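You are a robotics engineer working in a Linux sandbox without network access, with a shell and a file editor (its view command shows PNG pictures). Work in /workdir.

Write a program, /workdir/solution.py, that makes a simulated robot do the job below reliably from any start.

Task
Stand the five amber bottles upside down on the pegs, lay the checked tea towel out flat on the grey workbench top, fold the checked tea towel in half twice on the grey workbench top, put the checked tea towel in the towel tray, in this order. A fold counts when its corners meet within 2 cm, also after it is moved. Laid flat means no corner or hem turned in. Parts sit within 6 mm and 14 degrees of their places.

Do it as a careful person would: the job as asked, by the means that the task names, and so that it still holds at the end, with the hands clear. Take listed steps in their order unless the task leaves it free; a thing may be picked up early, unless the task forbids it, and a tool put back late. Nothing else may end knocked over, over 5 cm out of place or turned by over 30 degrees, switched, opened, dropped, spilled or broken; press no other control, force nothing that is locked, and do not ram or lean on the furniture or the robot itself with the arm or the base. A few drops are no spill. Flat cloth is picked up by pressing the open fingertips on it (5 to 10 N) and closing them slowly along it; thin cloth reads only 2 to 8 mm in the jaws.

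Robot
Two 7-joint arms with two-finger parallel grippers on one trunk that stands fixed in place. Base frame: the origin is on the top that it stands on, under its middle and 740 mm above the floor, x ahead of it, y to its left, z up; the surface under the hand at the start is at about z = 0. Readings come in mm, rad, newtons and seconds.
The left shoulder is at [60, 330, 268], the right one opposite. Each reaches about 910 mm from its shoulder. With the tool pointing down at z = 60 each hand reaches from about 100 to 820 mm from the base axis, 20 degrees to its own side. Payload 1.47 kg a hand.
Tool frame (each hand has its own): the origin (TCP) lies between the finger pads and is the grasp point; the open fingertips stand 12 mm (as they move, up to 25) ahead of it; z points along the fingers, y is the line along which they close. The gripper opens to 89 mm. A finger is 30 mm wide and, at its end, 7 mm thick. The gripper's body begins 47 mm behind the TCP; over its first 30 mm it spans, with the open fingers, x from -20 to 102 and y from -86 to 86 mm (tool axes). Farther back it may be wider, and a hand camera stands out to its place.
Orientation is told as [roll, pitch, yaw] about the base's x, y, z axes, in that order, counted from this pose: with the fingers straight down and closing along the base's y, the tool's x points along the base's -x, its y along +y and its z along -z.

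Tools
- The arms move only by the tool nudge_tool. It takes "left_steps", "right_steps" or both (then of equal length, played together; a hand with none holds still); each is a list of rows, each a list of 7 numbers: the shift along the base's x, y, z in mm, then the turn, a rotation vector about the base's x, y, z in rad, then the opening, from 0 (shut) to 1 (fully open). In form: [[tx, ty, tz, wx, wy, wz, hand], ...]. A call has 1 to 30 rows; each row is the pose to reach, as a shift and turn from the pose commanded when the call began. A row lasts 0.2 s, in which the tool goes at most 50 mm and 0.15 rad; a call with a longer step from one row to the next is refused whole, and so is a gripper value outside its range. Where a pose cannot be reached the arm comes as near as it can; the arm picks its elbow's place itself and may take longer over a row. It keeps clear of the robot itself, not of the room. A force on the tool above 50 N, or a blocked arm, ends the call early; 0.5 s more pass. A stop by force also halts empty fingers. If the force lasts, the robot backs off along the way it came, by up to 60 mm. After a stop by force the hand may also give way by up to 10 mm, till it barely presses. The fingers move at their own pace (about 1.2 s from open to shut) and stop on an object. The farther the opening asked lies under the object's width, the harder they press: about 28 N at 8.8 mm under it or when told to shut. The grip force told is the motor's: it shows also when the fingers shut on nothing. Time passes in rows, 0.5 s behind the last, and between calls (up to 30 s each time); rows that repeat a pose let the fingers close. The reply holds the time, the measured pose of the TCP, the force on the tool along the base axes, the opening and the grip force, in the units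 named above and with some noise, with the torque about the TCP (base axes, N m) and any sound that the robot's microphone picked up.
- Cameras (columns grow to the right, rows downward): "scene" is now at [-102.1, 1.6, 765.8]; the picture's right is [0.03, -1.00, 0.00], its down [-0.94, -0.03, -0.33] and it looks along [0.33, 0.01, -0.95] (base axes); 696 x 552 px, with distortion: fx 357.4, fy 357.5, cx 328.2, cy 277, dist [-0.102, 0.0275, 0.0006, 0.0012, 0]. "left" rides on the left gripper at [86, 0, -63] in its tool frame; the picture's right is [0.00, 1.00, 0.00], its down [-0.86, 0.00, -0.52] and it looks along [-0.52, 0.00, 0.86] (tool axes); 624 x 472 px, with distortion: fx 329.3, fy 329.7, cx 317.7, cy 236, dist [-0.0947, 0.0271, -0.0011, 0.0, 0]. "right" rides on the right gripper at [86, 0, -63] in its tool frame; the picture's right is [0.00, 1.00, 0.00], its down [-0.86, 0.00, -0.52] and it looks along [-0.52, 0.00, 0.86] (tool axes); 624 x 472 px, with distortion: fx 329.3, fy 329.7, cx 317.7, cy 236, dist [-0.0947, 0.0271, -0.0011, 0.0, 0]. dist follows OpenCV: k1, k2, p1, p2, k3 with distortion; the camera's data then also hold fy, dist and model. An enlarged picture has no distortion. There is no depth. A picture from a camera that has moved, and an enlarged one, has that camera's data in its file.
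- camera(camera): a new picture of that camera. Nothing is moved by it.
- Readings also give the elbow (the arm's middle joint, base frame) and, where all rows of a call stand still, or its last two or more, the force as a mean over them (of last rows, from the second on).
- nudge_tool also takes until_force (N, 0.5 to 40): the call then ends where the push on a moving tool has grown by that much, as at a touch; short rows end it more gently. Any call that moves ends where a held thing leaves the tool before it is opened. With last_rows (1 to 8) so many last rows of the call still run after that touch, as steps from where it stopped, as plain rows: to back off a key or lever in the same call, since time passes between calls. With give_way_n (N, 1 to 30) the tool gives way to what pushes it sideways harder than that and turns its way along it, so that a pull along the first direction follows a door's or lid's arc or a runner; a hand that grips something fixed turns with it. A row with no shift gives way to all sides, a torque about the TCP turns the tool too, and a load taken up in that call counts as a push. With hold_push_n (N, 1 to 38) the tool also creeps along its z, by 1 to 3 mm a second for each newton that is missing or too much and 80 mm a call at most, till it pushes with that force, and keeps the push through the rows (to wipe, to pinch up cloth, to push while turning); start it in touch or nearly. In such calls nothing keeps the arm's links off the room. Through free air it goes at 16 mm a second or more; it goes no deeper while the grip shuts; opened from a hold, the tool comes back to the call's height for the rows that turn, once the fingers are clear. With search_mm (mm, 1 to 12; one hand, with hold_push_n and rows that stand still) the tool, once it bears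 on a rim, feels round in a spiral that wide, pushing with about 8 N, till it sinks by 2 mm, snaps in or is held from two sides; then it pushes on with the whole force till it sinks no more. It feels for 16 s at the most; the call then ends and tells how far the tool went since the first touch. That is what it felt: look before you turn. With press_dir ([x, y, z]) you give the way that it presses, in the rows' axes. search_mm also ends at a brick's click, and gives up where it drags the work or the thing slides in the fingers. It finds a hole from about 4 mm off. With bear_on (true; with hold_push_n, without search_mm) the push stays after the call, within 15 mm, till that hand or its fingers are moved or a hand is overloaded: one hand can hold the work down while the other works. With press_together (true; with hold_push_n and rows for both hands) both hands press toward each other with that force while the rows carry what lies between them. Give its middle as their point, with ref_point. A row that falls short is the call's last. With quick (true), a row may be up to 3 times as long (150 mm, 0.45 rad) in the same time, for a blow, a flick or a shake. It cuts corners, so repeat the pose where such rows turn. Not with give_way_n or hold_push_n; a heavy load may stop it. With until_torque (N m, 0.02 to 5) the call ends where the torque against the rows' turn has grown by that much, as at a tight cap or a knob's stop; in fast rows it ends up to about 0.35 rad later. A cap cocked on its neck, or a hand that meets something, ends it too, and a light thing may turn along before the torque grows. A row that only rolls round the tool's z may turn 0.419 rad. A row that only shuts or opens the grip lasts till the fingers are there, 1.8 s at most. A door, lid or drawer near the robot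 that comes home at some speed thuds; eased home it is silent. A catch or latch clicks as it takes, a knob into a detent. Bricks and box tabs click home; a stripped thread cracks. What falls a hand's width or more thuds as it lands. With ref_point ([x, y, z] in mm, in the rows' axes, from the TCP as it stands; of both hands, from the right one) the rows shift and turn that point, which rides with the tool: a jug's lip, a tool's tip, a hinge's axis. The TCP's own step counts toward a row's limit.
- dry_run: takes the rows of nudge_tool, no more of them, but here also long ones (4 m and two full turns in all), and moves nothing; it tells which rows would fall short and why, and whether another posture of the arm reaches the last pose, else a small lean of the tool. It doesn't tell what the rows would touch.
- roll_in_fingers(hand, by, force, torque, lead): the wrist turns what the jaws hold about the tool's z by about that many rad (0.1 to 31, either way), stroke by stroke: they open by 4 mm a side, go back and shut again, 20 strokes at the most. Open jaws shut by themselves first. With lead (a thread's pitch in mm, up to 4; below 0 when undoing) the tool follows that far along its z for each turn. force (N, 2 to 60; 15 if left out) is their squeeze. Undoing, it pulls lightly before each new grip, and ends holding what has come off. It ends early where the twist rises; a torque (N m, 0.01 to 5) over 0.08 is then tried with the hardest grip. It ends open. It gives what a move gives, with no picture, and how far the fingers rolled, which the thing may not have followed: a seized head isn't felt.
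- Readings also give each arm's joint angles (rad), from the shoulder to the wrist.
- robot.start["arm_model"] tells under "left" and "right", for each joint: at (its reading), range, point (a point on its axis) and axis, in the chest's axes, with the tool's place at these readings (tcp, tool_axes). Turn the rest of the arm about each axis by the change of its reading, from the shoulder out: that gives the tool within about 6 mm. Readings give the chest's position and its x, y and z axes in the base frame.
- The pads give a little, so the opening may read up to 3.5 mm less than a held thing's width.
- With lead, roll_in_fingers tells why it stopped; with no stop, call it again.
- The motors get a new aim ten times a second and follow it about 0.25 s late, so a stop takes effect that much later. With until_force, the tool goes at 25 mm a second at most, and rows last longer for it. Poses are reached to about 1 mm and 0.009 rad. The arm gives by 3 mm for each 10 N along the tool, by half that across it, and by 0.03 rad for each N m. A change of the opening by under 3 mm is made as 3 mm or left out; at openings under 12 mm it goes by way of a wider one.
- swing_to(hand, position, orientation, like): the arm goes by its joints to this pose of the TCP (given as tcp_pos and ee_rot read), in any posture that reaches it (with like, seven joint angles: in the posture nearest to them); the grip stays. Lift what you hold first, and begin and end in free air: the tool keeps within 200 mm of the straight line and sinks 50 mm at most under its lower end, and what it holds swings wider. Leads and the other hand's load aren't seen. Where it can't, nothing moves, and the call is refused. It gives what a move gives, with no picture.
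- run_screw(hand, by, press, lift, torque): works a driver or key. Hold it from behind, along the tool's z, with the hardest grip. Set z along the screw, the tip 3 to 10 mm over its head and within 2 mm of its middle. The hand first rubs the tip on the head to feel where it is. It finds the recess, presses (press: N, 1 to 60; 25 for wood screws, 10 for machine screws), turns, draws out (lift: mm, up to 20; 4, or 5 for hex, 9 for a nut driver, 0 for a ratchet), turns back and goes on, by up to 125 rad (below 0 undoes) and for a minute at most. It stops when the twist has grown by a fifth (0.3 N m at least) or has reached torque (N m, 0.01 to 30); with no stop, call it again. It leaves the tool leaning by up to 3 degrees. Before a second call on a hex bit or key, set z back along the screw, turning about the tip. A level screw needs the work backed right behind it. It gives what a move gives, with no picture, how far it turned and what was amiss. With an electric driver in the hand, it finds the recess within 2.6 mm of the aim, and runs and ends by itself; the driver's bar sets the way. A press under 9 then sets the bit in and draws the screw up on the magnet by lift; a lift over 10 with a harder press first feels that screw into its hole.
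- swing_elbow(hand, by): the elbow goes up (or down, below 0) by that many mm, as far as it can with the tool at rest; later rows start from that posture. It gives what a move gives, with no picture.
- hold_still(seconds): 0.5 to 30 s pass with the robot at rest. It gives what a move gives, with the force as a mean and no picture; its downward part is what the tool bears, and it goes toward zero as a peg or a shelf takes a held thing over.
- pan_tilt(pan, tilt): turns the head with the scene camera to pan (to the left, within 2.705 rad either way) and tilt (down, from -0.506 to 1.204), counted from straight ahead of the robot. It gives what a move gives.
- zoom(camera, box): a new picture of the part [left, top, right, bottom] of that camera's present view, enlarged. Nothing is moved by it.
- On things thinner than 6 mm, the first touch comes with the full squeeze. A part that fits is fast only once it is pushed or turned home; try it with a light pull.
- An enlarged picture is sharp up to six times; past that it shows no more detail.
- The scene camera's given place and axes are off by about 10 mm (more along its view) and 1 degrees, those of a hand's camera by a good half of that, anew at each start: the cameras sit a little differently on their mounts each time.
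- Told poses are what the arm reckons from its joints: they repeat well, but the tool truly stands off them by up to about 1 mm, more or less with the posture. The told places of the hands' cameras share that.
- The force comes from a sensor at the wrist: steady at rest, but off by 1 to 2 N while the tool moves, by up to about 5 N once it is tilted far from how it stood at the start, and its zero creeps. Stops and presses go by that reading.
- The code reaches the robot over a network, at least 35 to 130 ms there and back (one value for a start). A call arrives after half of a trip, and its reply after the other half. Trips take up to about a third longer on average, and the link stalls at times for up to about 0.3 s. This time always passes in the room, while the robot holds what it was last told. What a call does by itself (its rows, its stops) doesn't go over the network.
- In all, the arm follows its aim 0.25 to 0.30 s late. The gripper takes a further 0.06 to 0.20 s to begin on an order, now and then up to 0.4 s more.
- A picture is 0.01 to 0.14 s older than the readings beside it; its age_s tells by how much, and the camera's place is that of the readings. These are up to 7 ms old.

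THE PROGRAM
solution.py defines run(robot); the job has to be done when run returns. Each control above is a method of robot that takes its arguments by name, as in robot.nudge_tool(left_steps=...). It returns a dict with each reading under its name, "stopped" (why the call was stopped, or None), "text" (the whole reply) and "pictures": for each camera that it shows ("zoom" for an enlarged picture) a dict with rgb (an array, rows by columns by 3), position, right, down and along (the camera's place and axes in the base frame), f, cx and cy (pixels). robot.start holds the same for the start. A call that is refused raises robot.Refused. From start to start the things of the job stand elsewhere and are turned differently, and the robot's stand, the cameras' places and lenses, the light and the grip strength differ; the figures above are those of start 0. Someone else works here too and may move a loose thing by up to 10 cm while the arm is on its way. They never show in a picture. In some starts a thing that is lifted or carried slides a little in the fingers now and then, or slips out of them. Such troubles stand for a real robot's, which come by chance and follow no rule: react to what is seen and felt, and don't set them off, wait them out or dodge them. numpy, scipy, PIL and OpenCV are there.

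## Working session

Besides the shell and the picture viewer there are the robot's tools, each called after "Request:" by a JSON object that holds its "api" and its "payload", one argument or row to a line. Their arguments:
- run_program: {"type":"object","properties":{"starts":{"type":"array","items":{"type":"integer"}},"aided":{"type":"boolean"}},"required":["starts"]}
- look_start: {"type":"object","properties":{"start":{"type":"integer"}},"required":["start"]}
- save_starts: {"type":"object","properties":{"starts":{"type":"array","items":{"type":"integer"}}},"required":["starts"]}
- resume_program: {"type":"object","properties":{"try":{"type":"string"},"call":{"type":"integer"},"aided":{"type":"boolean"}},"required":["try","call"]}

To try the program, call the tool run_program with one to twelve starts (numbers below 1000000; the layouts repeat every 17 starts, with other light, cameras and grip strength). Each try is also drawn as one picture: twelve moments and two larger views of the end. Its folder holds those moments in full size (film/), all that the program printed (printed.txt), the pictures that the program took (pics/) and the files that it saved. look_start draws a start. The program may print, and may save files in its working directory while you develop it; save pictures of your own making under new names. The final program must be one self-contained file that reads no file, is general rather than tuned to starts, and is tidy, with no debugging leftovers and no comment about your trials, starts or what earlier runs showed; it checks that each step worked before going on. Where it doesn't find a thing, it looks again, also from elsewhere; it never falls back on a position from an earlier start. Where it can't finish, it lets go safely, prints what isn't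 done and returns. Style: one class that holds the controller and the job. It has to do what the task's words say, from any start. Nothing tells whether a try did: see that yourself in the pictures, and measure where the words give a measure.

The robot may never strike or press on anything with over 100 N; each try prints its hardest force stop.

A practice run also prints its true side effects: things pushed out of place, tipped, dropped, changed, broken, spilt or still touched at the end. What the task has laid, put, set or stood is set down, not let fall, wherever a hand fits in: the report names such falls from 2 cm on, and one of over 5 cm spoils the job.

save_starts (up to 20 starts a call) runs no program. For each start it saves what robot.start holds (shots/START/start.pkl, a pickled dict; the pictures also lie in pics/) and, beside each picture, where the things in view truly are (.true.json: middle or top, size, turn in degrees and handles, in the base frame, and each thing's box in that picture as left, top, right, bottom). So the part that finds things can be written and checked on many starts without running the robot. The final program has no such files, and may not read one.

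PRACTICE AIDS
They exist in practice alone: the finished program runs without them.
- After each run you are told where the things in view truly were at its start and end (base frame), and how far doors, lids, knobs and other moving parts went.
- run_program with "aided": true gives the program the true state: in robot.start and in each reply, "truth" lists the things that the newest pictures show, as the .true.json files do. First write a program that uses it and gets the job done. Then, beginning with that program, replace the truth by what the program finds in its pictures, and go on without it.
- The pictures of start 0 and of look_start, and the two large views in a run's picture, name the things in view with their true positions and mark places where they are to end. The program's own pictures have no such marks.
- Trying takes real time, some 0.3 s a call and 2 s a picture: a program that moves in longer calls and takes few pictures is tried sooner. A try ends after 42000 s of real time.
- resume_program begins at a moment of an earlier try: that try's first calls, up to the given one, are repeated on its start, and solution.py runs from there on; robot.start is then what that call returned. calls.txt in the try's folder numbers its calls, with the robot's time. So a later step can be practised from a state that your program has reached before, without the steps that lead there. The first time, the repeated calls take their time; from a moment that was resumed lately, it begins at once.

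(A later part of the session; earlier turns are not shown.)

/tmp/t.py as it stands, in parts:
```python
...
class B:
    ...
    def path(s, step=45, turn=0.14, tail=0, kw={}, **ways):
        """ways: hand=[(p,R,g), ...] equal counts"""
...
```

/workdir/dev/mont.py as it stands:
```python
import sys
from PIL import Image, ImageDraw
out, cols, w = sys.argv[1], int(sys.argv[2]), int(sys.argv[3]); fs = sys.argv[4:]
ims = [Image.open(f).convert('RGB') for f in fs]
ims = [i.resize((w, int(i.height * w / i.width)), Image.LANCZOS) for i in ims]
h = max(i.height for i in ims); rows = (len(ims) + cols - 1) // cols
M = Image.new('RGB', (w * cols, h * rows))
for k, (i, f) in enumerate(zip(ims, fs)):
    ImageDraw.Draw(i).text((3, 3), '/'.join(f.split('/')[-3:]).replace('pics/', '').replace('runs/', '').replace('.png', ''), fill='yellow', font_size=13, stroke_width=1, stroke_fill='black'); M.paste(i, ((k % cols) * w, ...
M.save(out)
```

View /tmp/m.png

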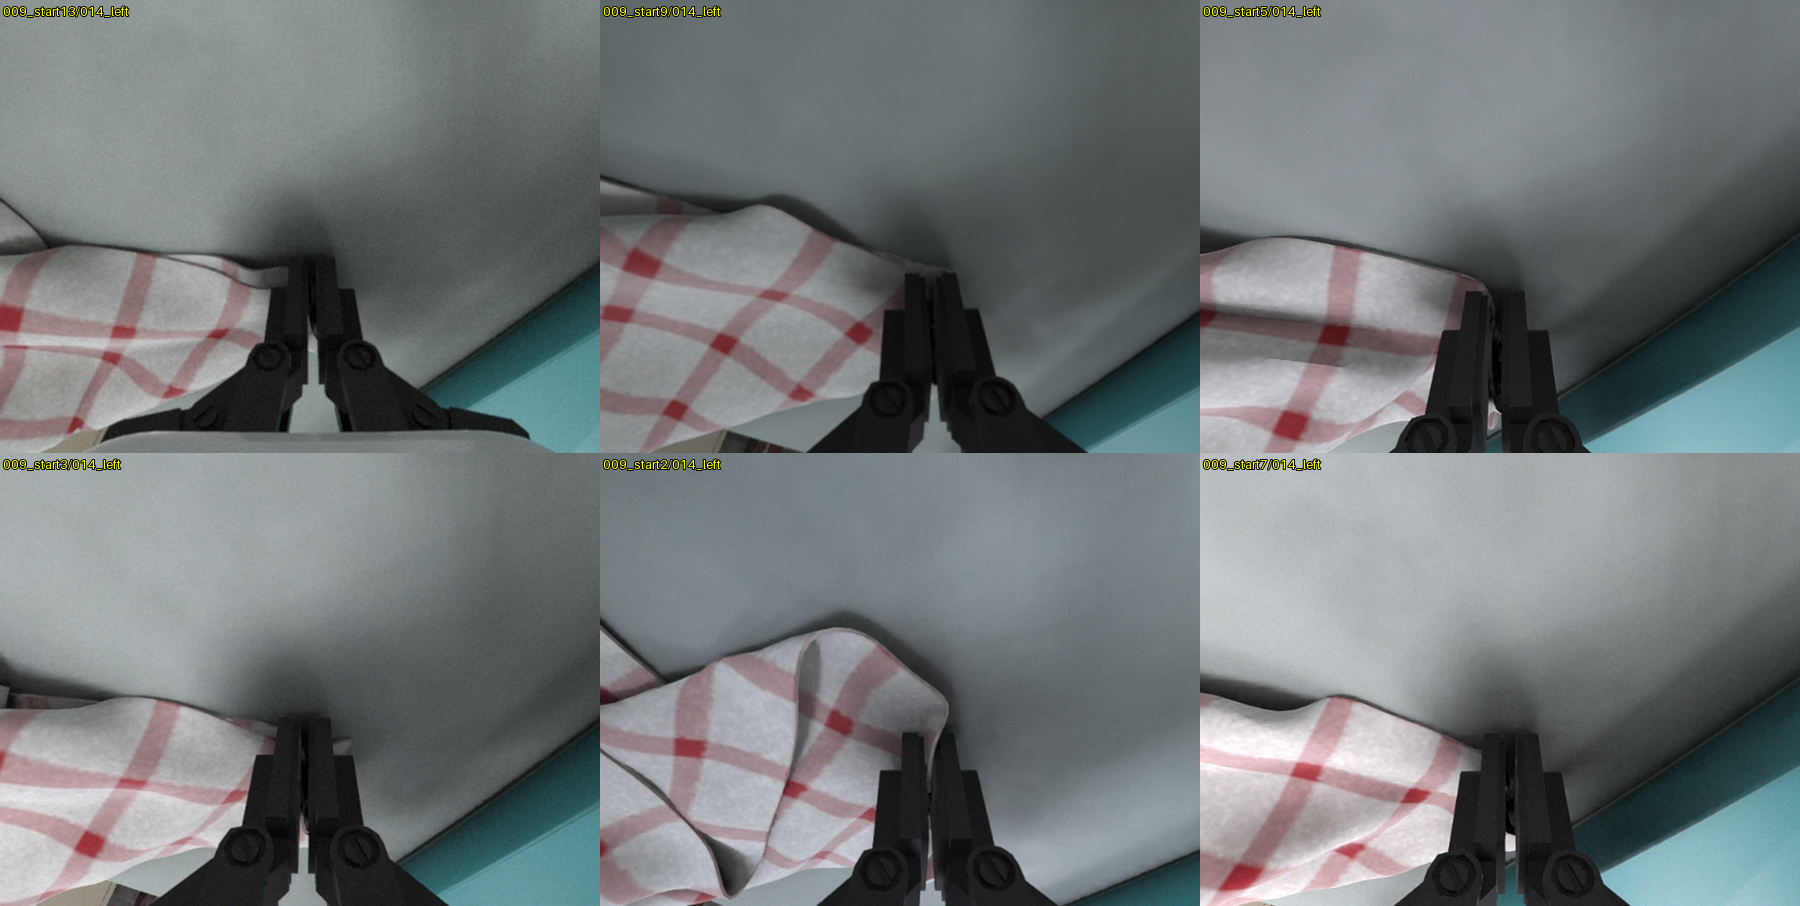

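View /tmp/m2.png

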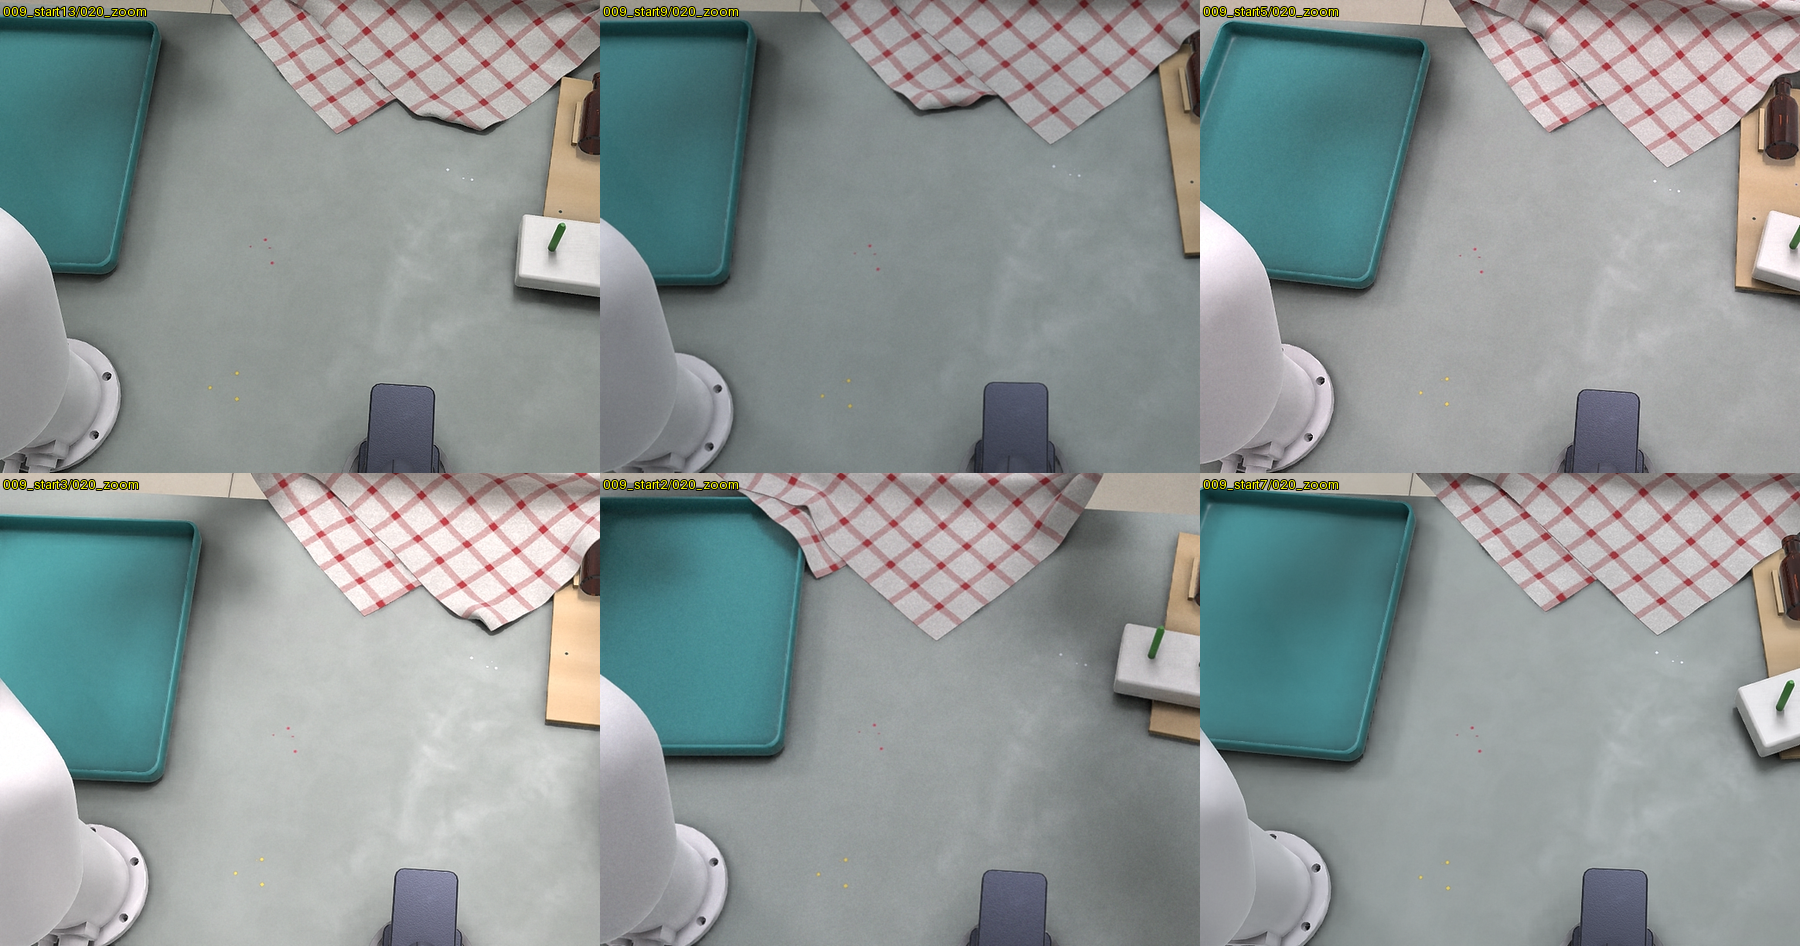

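View /tmp/m3.png

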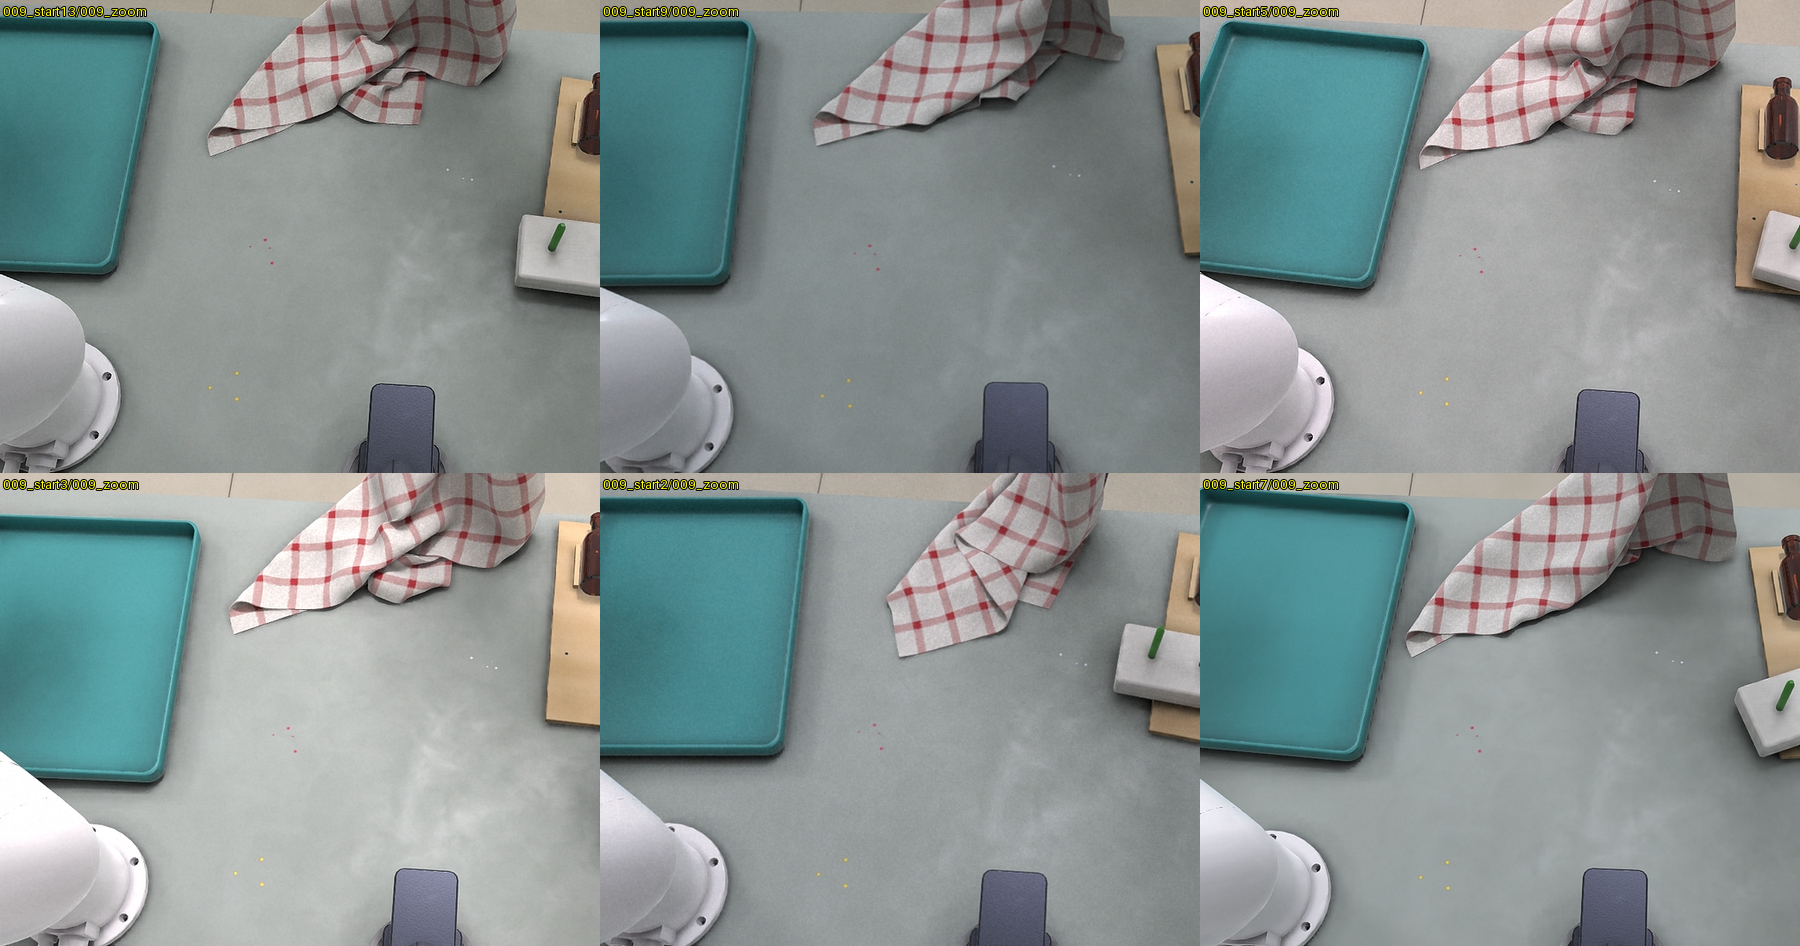

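```bash
cd /workdir
python3 - <<'E'
import json, numpy as np, cv2, sys
sys.path.insert(0,'dev')
t=json.load(open('shots/0/pics/000_scene.true.json'))
for x in t['things']: print({k:v for k,v in x.items() if k!='box'})
# towel size from rectified zoom
from PIL import Image
for k in (5,7,2):
    c=json.load(open(f'runs/009_start{k}/pics/020_zoom.json')); im=np.array(Image.open(f'runs/009_start{k}/pics/020_zoom.png').convert('RGB'))
    X,Y=np.meshgrid(np.arange(560,260,-0.5),np.arange(260,-200,-0.5),indexing='ij')
    d=np.stack([X,Y,0*X],-1)-c['position']; z=d@np.array(c['along'])
    u=c['cx']+c['f']*(d@np.array(c['right']))/z; v=c['cy']+c['f']*(d@np.array(c['down']))/z
    Image.fromarray(cv2.remap(im,u.astype('f4'),v.astype('f4'),cv2.INTER_CUBIC)).save(f'/tmp/r{k}.png')
E
python3 dev/mont.py /tmp/m.png 2 920 /tmp/r5.png /tmp/r7.png
```

```text
{'name': 'draining rack', 'centre': [277.0, -320.0, 52.0], 'size': [270.0, 70.0, 85.0], 'yaw': -101.0, 'tilt': 0, 'foot_top_z': [9.0, 94.0]}
{'name': 'amber bottle', 'centre': [452.0, -396.0, 27.0], 'size': [36.0, 36.0, 92.0], 'yaw': 91.0, 'tilt': 90, 'foot_top_z': [8.0, 46.0]}
{'name': 'amber bottle', 'centre': [451.0, -341.0, 27.0], 'size': [36.0, 36.0, 92.0], 'yaw': 91.0, 'tilt': 90, 'foot_top_z': [8.0, 46.0]}
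{'name': 'amber bottle', 'centre': [450.0, -289.0, 27.0], 'size': [36.0, 36.0, 92.0], 'yaw': 91.0, 'tilt': 90, 'foot_top_z': [8.0, 46.0]}
{'name': 'amber bottle', 'centre': [449.0, -237.0, 27.0], 'size': [36.0, 36.0, 92.0], 'yaw': 91.0, 'tilt': 90, 'foot_top_z': [8.0, 46.0]}
{'name': 'amber bottle', 'centre': [448.0, -188.0, 27.0], 'size': [36.0, 36.0, 92.0], 'yaw': 91.0, 'tilt': 90, 'foot_top_z': [8.0, 46.0]}
{'name': 'checked tea towel', 'centre': [263.0, 110.0, 23.0], 'corners': [[354.0, 159.0, 11.0], [220.0, 238.0, 9.0], [157.0, 29.0, 10.0], [270.0, -31.0, 1.0]], 'top_z': 80.0, 'own_corners': [[270.0, -31.0, 1.0], [325.0, 90.0, 2.0], [213.0, 196.0, 16.0], [191.0, 89.0, 1.0]], 'lies_open': 0.26}
{'name': 'grey workbench top', 'top': [123.0, 28.0, 0.0], 'size': [1420.0, 810.0], 'yaw': 90.0}
{'name': 'towel tray', 'top': [328.0, 337.0, 4.0], 'size': [242.0, 302.0], 'yaw': 106.0}
{'name': 'rinsing board', 'centre': [376.0, -292.0, 8.0], 'size': [290.0, 254.0, 16.0], 'yaw': 91.0, 'tilt': 0, 'foot_top_z': [0.0, 16.0]}
{'name': 'towel tray', 'centre': [328.0, 337.0, 13.0], 'size': [250.0, 310.0, 25.0], 'yaw': 106.0, 'tilt': 0, 'foot_top_z': [0.0, 25.0]}
```

View /tmp/m.png

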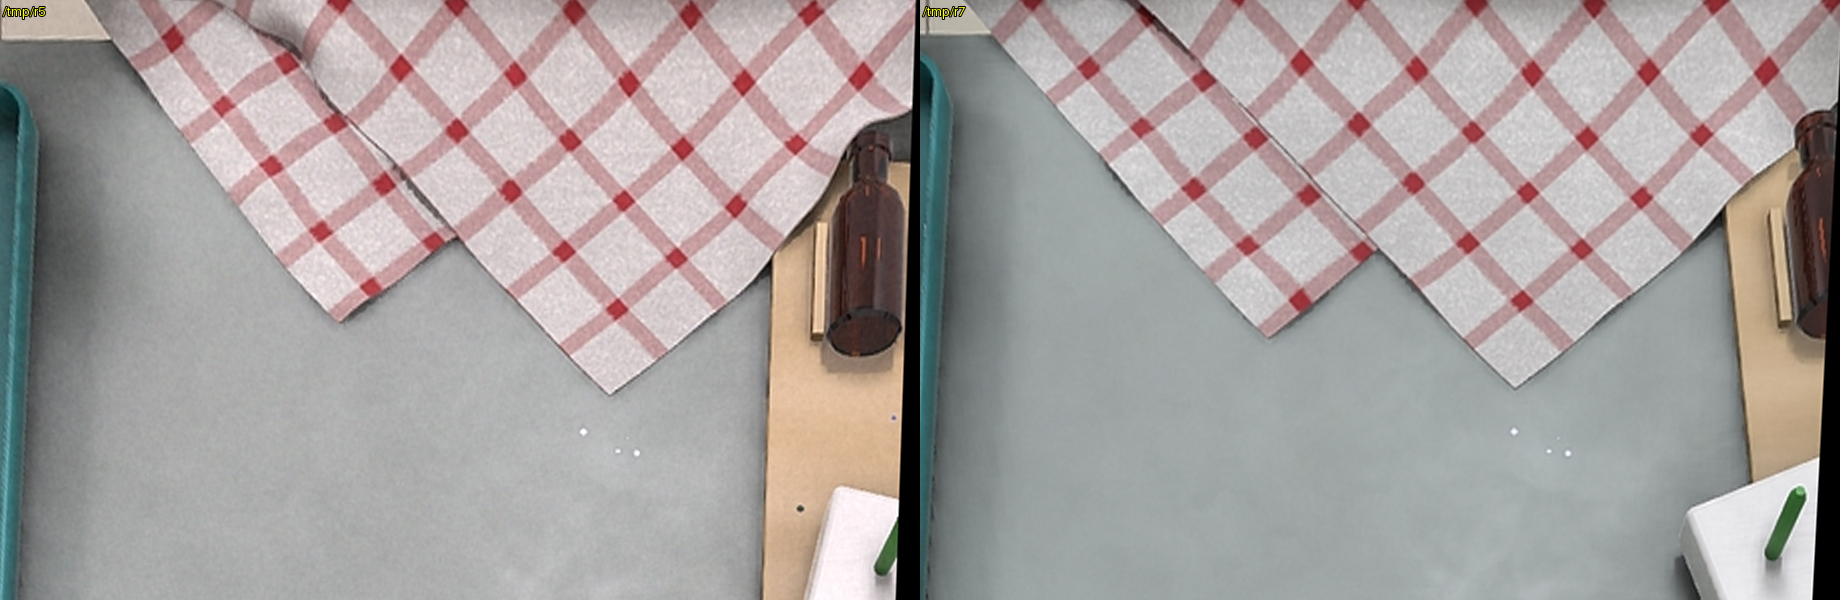

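```bash
cd /workdir; cat > dev/fit.py <<'E'
import json, numpy as np, cv2, sys
from PIL import Image
def rect(c,s,yaw):
    a=np.radians(yaw); u=np.array([np.cos(a),np.sin(a)]); v=np.array([-u[1],u[0]])
    return np.array([np.array(c[:2])+i*u*s[0]/2+j*v*s[1]/2 for i,j in((1,1),(1,-1),(-1,-1),(-1,1))])
def px(p): return np.stack([(600-p[:,1])/2,(600-p[:,0])/2],1).round().astype(np.int32)
L,W=float(sys.argv[1]),float(sys.argv[2]); ims=[]
for k in range(17):
    T=json.load(open(f'shots/{k}/pics/000_scene.true.json'))['things']
    g=lambda n,key='centre':[t for t in T if n in t['name'] and key in t][0]
    im=np.full((350,600,3),255,np.uint8); cost=np.zeros((350,600),np.uint8)
    top=g('workbench','top'); edge=top['top'][0]+405
    m=np.zeros((350,600),np.uint8); cv2.fillPoly(m,[px(rect(top['top'],top['size'],top['yaw']))],1); im[m==0]=200
    for n,col,w in(('rinsing',(200,160,100),1),('draining',(0,200,0),3),('tray',(0,150,150),3)):
        t=g(n); P=px(rect(t['centre'],t['size'],t['yaw'])); cv2.fillPoly(im,[P],col); cv2.fillPoly(cost,[P],w)
    for c,r in(((60,330),63),((60,-330),63),((0,0),45),((40,0),25)):
        cv2.circle(im,tuple(px(np.array([c]))[0].tolist()),r//2,(90,90,90),-1); cv2.circle(cost,tuple(px(np.array([c]))[0].tolist()),r//2,5,-1)
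    cost[m==0]=3
    best=(1e9,)
    for a in range(-20,21,2):
        for x in range(260,330,5):
            for y in range(-100,160,4):
                P=px(rect((x,y),(L+10,W+10),a)); mm=np.zeros_like(cost); cv2.fillPoly(mm,[P],1)
                c=int(cost[mm>0].sum())*4+abs(a)*2+(330-x)*.1
                if c<best[0]: best=(c,x,y,a)
    cv2.polylines(im,[px(rect(best[1:3],(L,W),best[3]))],True,(255,0,0),1); cv2.putText(im,str(k),(10,30),0,1,(0,0,0),2)
    print(k,edge,best); ims.append(im[:,50:550])
ims.append(ims[0]*0)
Image.fromarray(np.vstack([np.hstack(ims[i:i+3]) for i in range(0,18,3)])).resize((1200,1680)).save('/tmp/m.png')
E
python3 dev/fit.py 410 290
```

```text
0 528.0 (1.5, 315, 8, 0)Traceback (most recent call last):
  File "/workdir/dev/fit.py", line 15, in <module>
    t=g(n); P=px(rect(t['centre'],t['size'],t['yaw'])); cv2.fillPoly(im,[P],col); cv2.fillPoly(cost,[P],w)
  File "/workdir/dev/fit.py", line 10, in <lambda>
    g=lambda n,key='centre':[t for t in T if n in t['name'] and key in t][0]
                            ~~~~~~~~~~~~~~~~~~~~~~~~~~~~~~~~~~~~~~~~~~~~~^^^
IndexError: list index out of range
```

View /tmp/m.png

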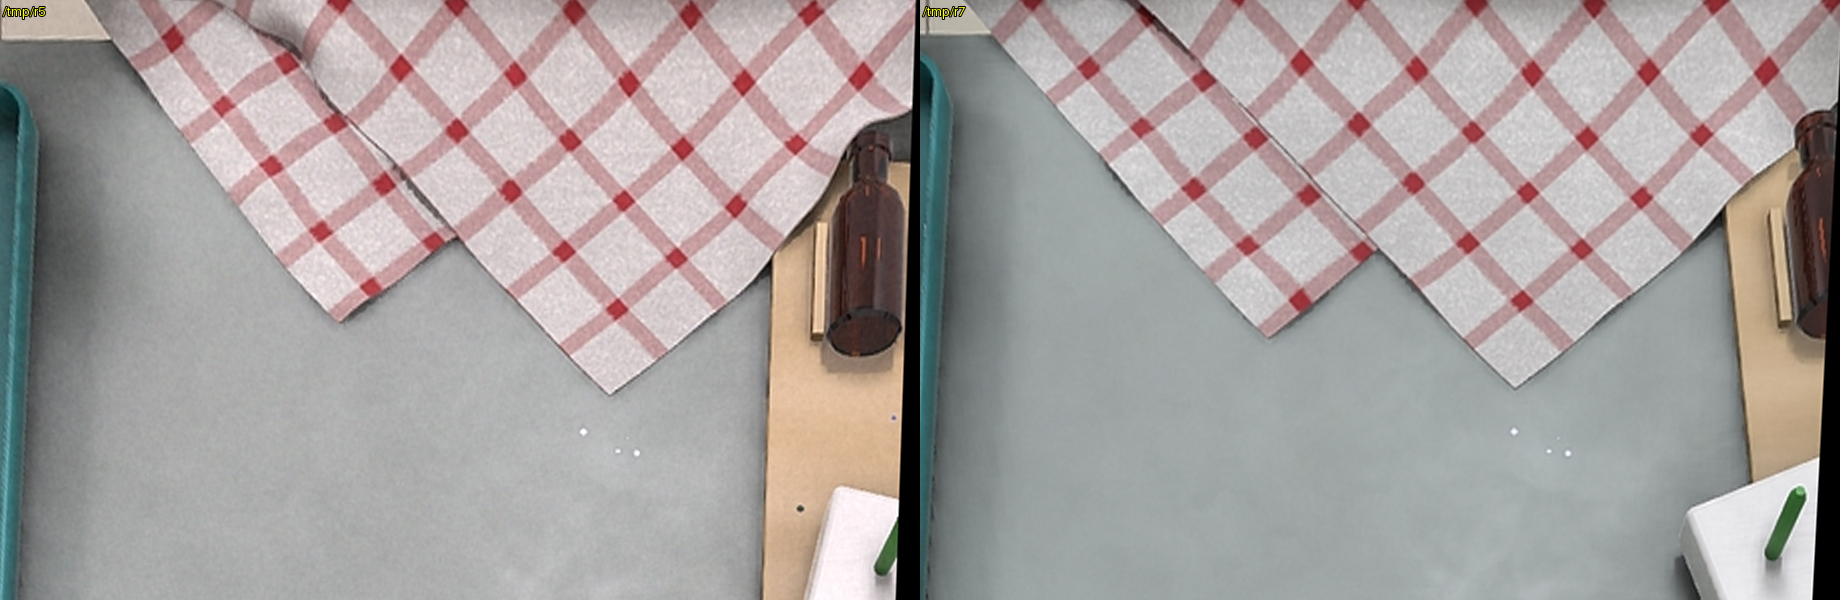

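```bash
cd /workdir; python3 - <<'E'
s=open('dev/fit.py').read()
s=s.replace("t=g(n); P=","t=dict([t for t in T if n in t['name']][-1]); t.setdefault('centre',t.get('top')); t['size']=[250,310] if n=='tray' else t['size']; P=")
open('dev/fit.py','w').write(s)
E
python3 dev/fit.py 410 290
```

```text
0 528.0 (1.5, 315, 8, 0)Traceback (most recent call last):
  File "/workdir/dev/fit.py", line 15, in <module>
    t=dict([t for t in T if n in t['name']][-1]); t.setdefault('centre',t.get('top')); t['size']=[250,310] if n=='tray' else t['size']; P=px(rect(t['centre'],t['size'],t['yaw'])); cv2.fillPoly(im,[P],col); cv2.fillPoly(cost,[P],w)
           ~~~~~~~~~~~~~~~~~~~~~~~~~~~~~~~~^^^^
IndexError: list index out of range
```

View /tmp/m.png

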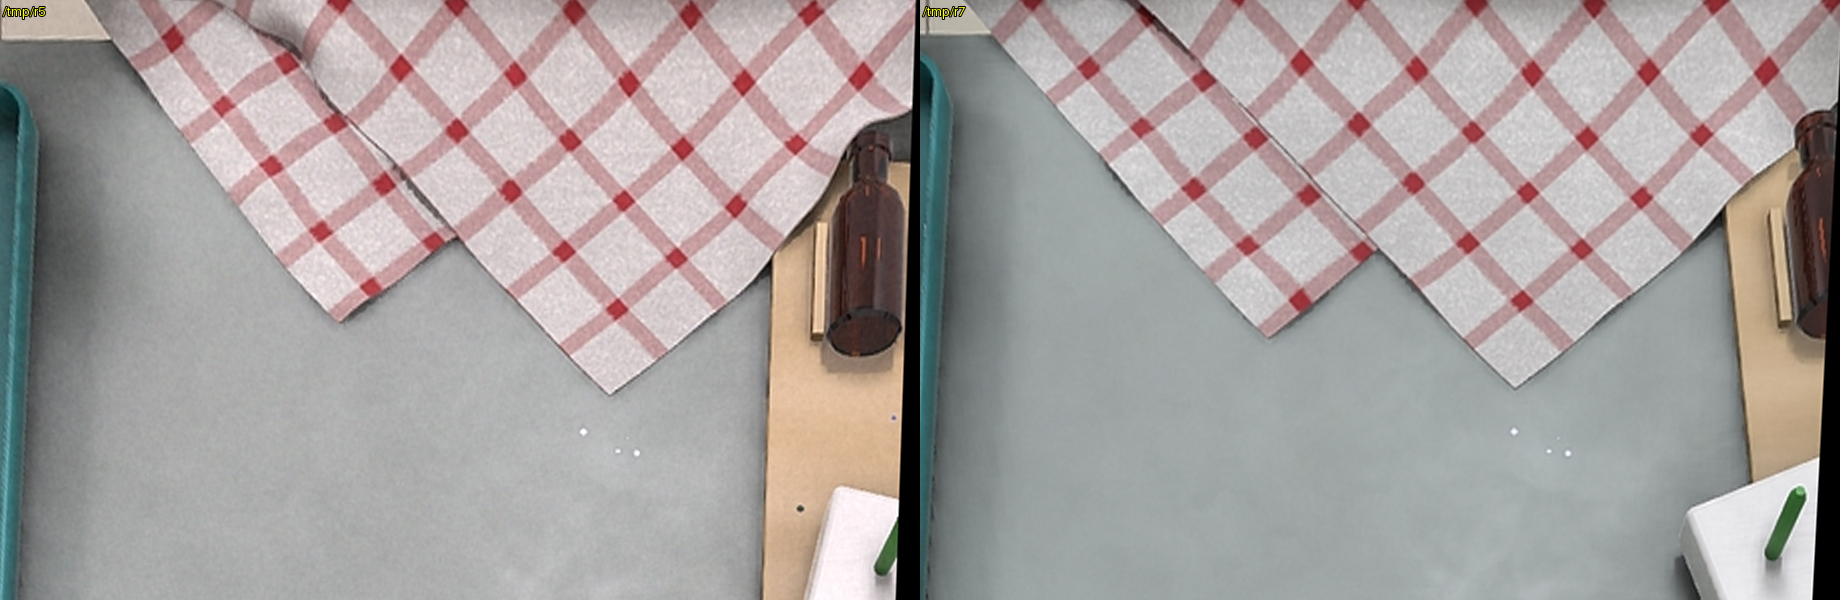

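```bash
cd /workdir; cat > dev/lay.py <<'E'
import json, glob, numpy as np
def things(k):
    T=[]
    for f in sorted(glob.glob(f'/workdir/shots/{k%17}/pics/*.true.json')): T+=json.load(open(f))['things']
    return T
E
python3 - <<'E'
import sys; sys.path.insert(0,'/workdir/dev')
from lay import *
for k in range(17):
    T=things(k); print(k,[n for n in('rinsing','draining','tray','checked','workbench') if not any(n in t['name'] for t in T)], len({tuple(t['centre']) for t in T if 'bottle' in t['name']}))
E
```

```text
0 [] 5
1 ['rinsing'] 5
2 [] 5
3 [] 5
4 [] 5
5 [] 5
6 [] 5
7 [] 5
8 [] 5
9 [] 5
10 [] 5
11 [] 5
12 [] 5
13 [] 5
14 [] 5
15 [] 5
16 [] 5
```

```bash
cd /workdir; python3 - <<'E'
s=open('dev/fit.py').read()
s=s.replace("T=json.load(open(f'shots/{k}/pics/000_scene.true.json'))['things']","from lay import things; T=things(k)")
s=s.replace("        t=dict(","        if not any(n in t['name'] for t in T): continue\n        t=dict(")
open('dev/fit.py','w').write(s)
E
python3 dev/fit.py 410 290 && cp /tmp/m.png /tmp/fit.png
```

```text
0 528.0 (1.5, 315, 8, 0)
1 528.0 (1.5, 315, -68, 0)
2 528.0 (1.5, 315, 64, 0)
3 528.0 (1.5, 315, 36, 0)
4 528.0 (3048.5, 285, 92, 4)
5 528.0 (1.5, 315, 28, 0)
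6 528.0 (6444.5, 285, 52, 4)
7 528.0 (1.5, 315, 40, 0)
8 528.0 (1.5, 315, -88, 0)
9 528.0 (1.5, 315, 4, 0)
10 528.0 (127.5, 295, 32, 4)
11 528.0 (1.5, 315, -48, 0)
12 528.0 (1.5, 315, 36, 0)
13 528.0 (1.5, 315, 48, 0)
14 528.0 (1.5, 315, -64, 0)
15 528.0 (1.5, 315, 112, 0)
16 528.0 (10.5, 305, 56, -4)
```

View /tmp/fit.png

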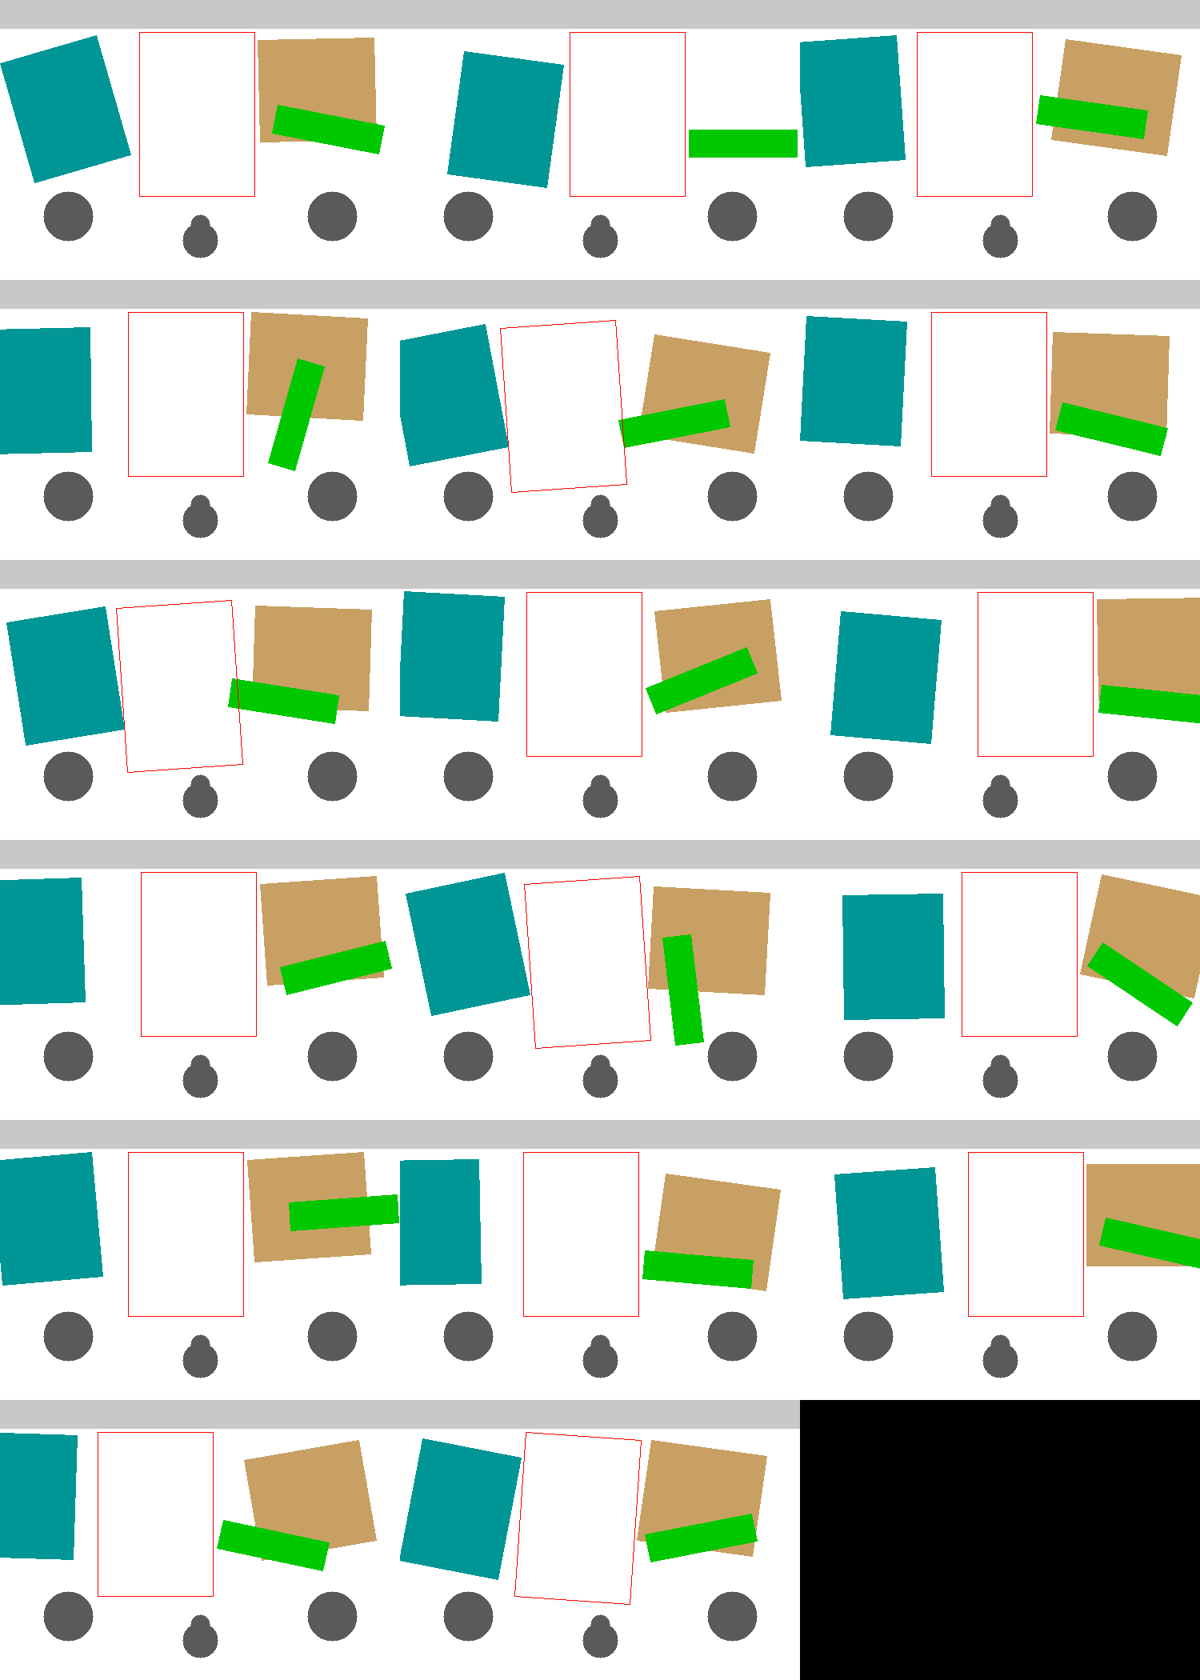

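```bash
cd /workdir
python3 - <<'E'
import sys; sys.path.insert(0,'/workdir/dev')
from lay import *
import cv2
def rect(c,s,yaw):
    a=np.radians(yaw); u=np.array([np.cos(a),np.sin(a)]); v=np.array([-u[1],u[0]])
    return np.array([np.array(c[:2])+i*u*s[0]/2+j*v*s[1]/2 for i,j in((1,1),(1,-1),(-1,-1),(-1,1))])
for k in range(17):
    T=things(k); g=lambda n:([t for t in T if n in t['name']] or [None])[-1]
    t=g('tray'); tr=rect(t.get('centre',t.get('top')),[250,310],t['yaw'])[:,1].min()
    t=g('draining'); ra=rect(t['centre'],t['size'],t['yaw'])[:,1].max()
    t=g('rinsing'); bo=rect(t['centre'],t['size'],t['yaw'])[:,1].max() if t else -999
    print(k,round(tr),round(ra),round(bo),'gap',round(tr-max(ra,bo)),'mid',round((tr+max(ra,bo))/2))
E
```

```text
0 174 -181 -145 gap 319 mid 15
1 92 -222 -999 gap 314 mid -65
2 237 -90 -129 gap 328 mid 74
3 271 -169 -116 gap 387 mid 78
4 230 -46 -97 gap 276 mid 92
5 234 -139 -124 gap 358 mid 55
6 189 -69 -130 gap 258 mid 60
7 240 -115 -137 gap 355 mid 63
8 148 -246 -242 gap 390 mid -47
9 288 -200 -150 gap 438 mid 69
10 177 -156 -121 gap 297 mid 28
11 139 -218 -201 gap 340 mid -31
12 245 -222 -118 gap 363 mid 63
13 298 -106 -128 gap 405 mid 96
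14 142 -248 -217 gap 359 mid -37
15 308 -43 -110 gap 350 mid 132
16 198 -113 -93 gap 290 mid 52
```

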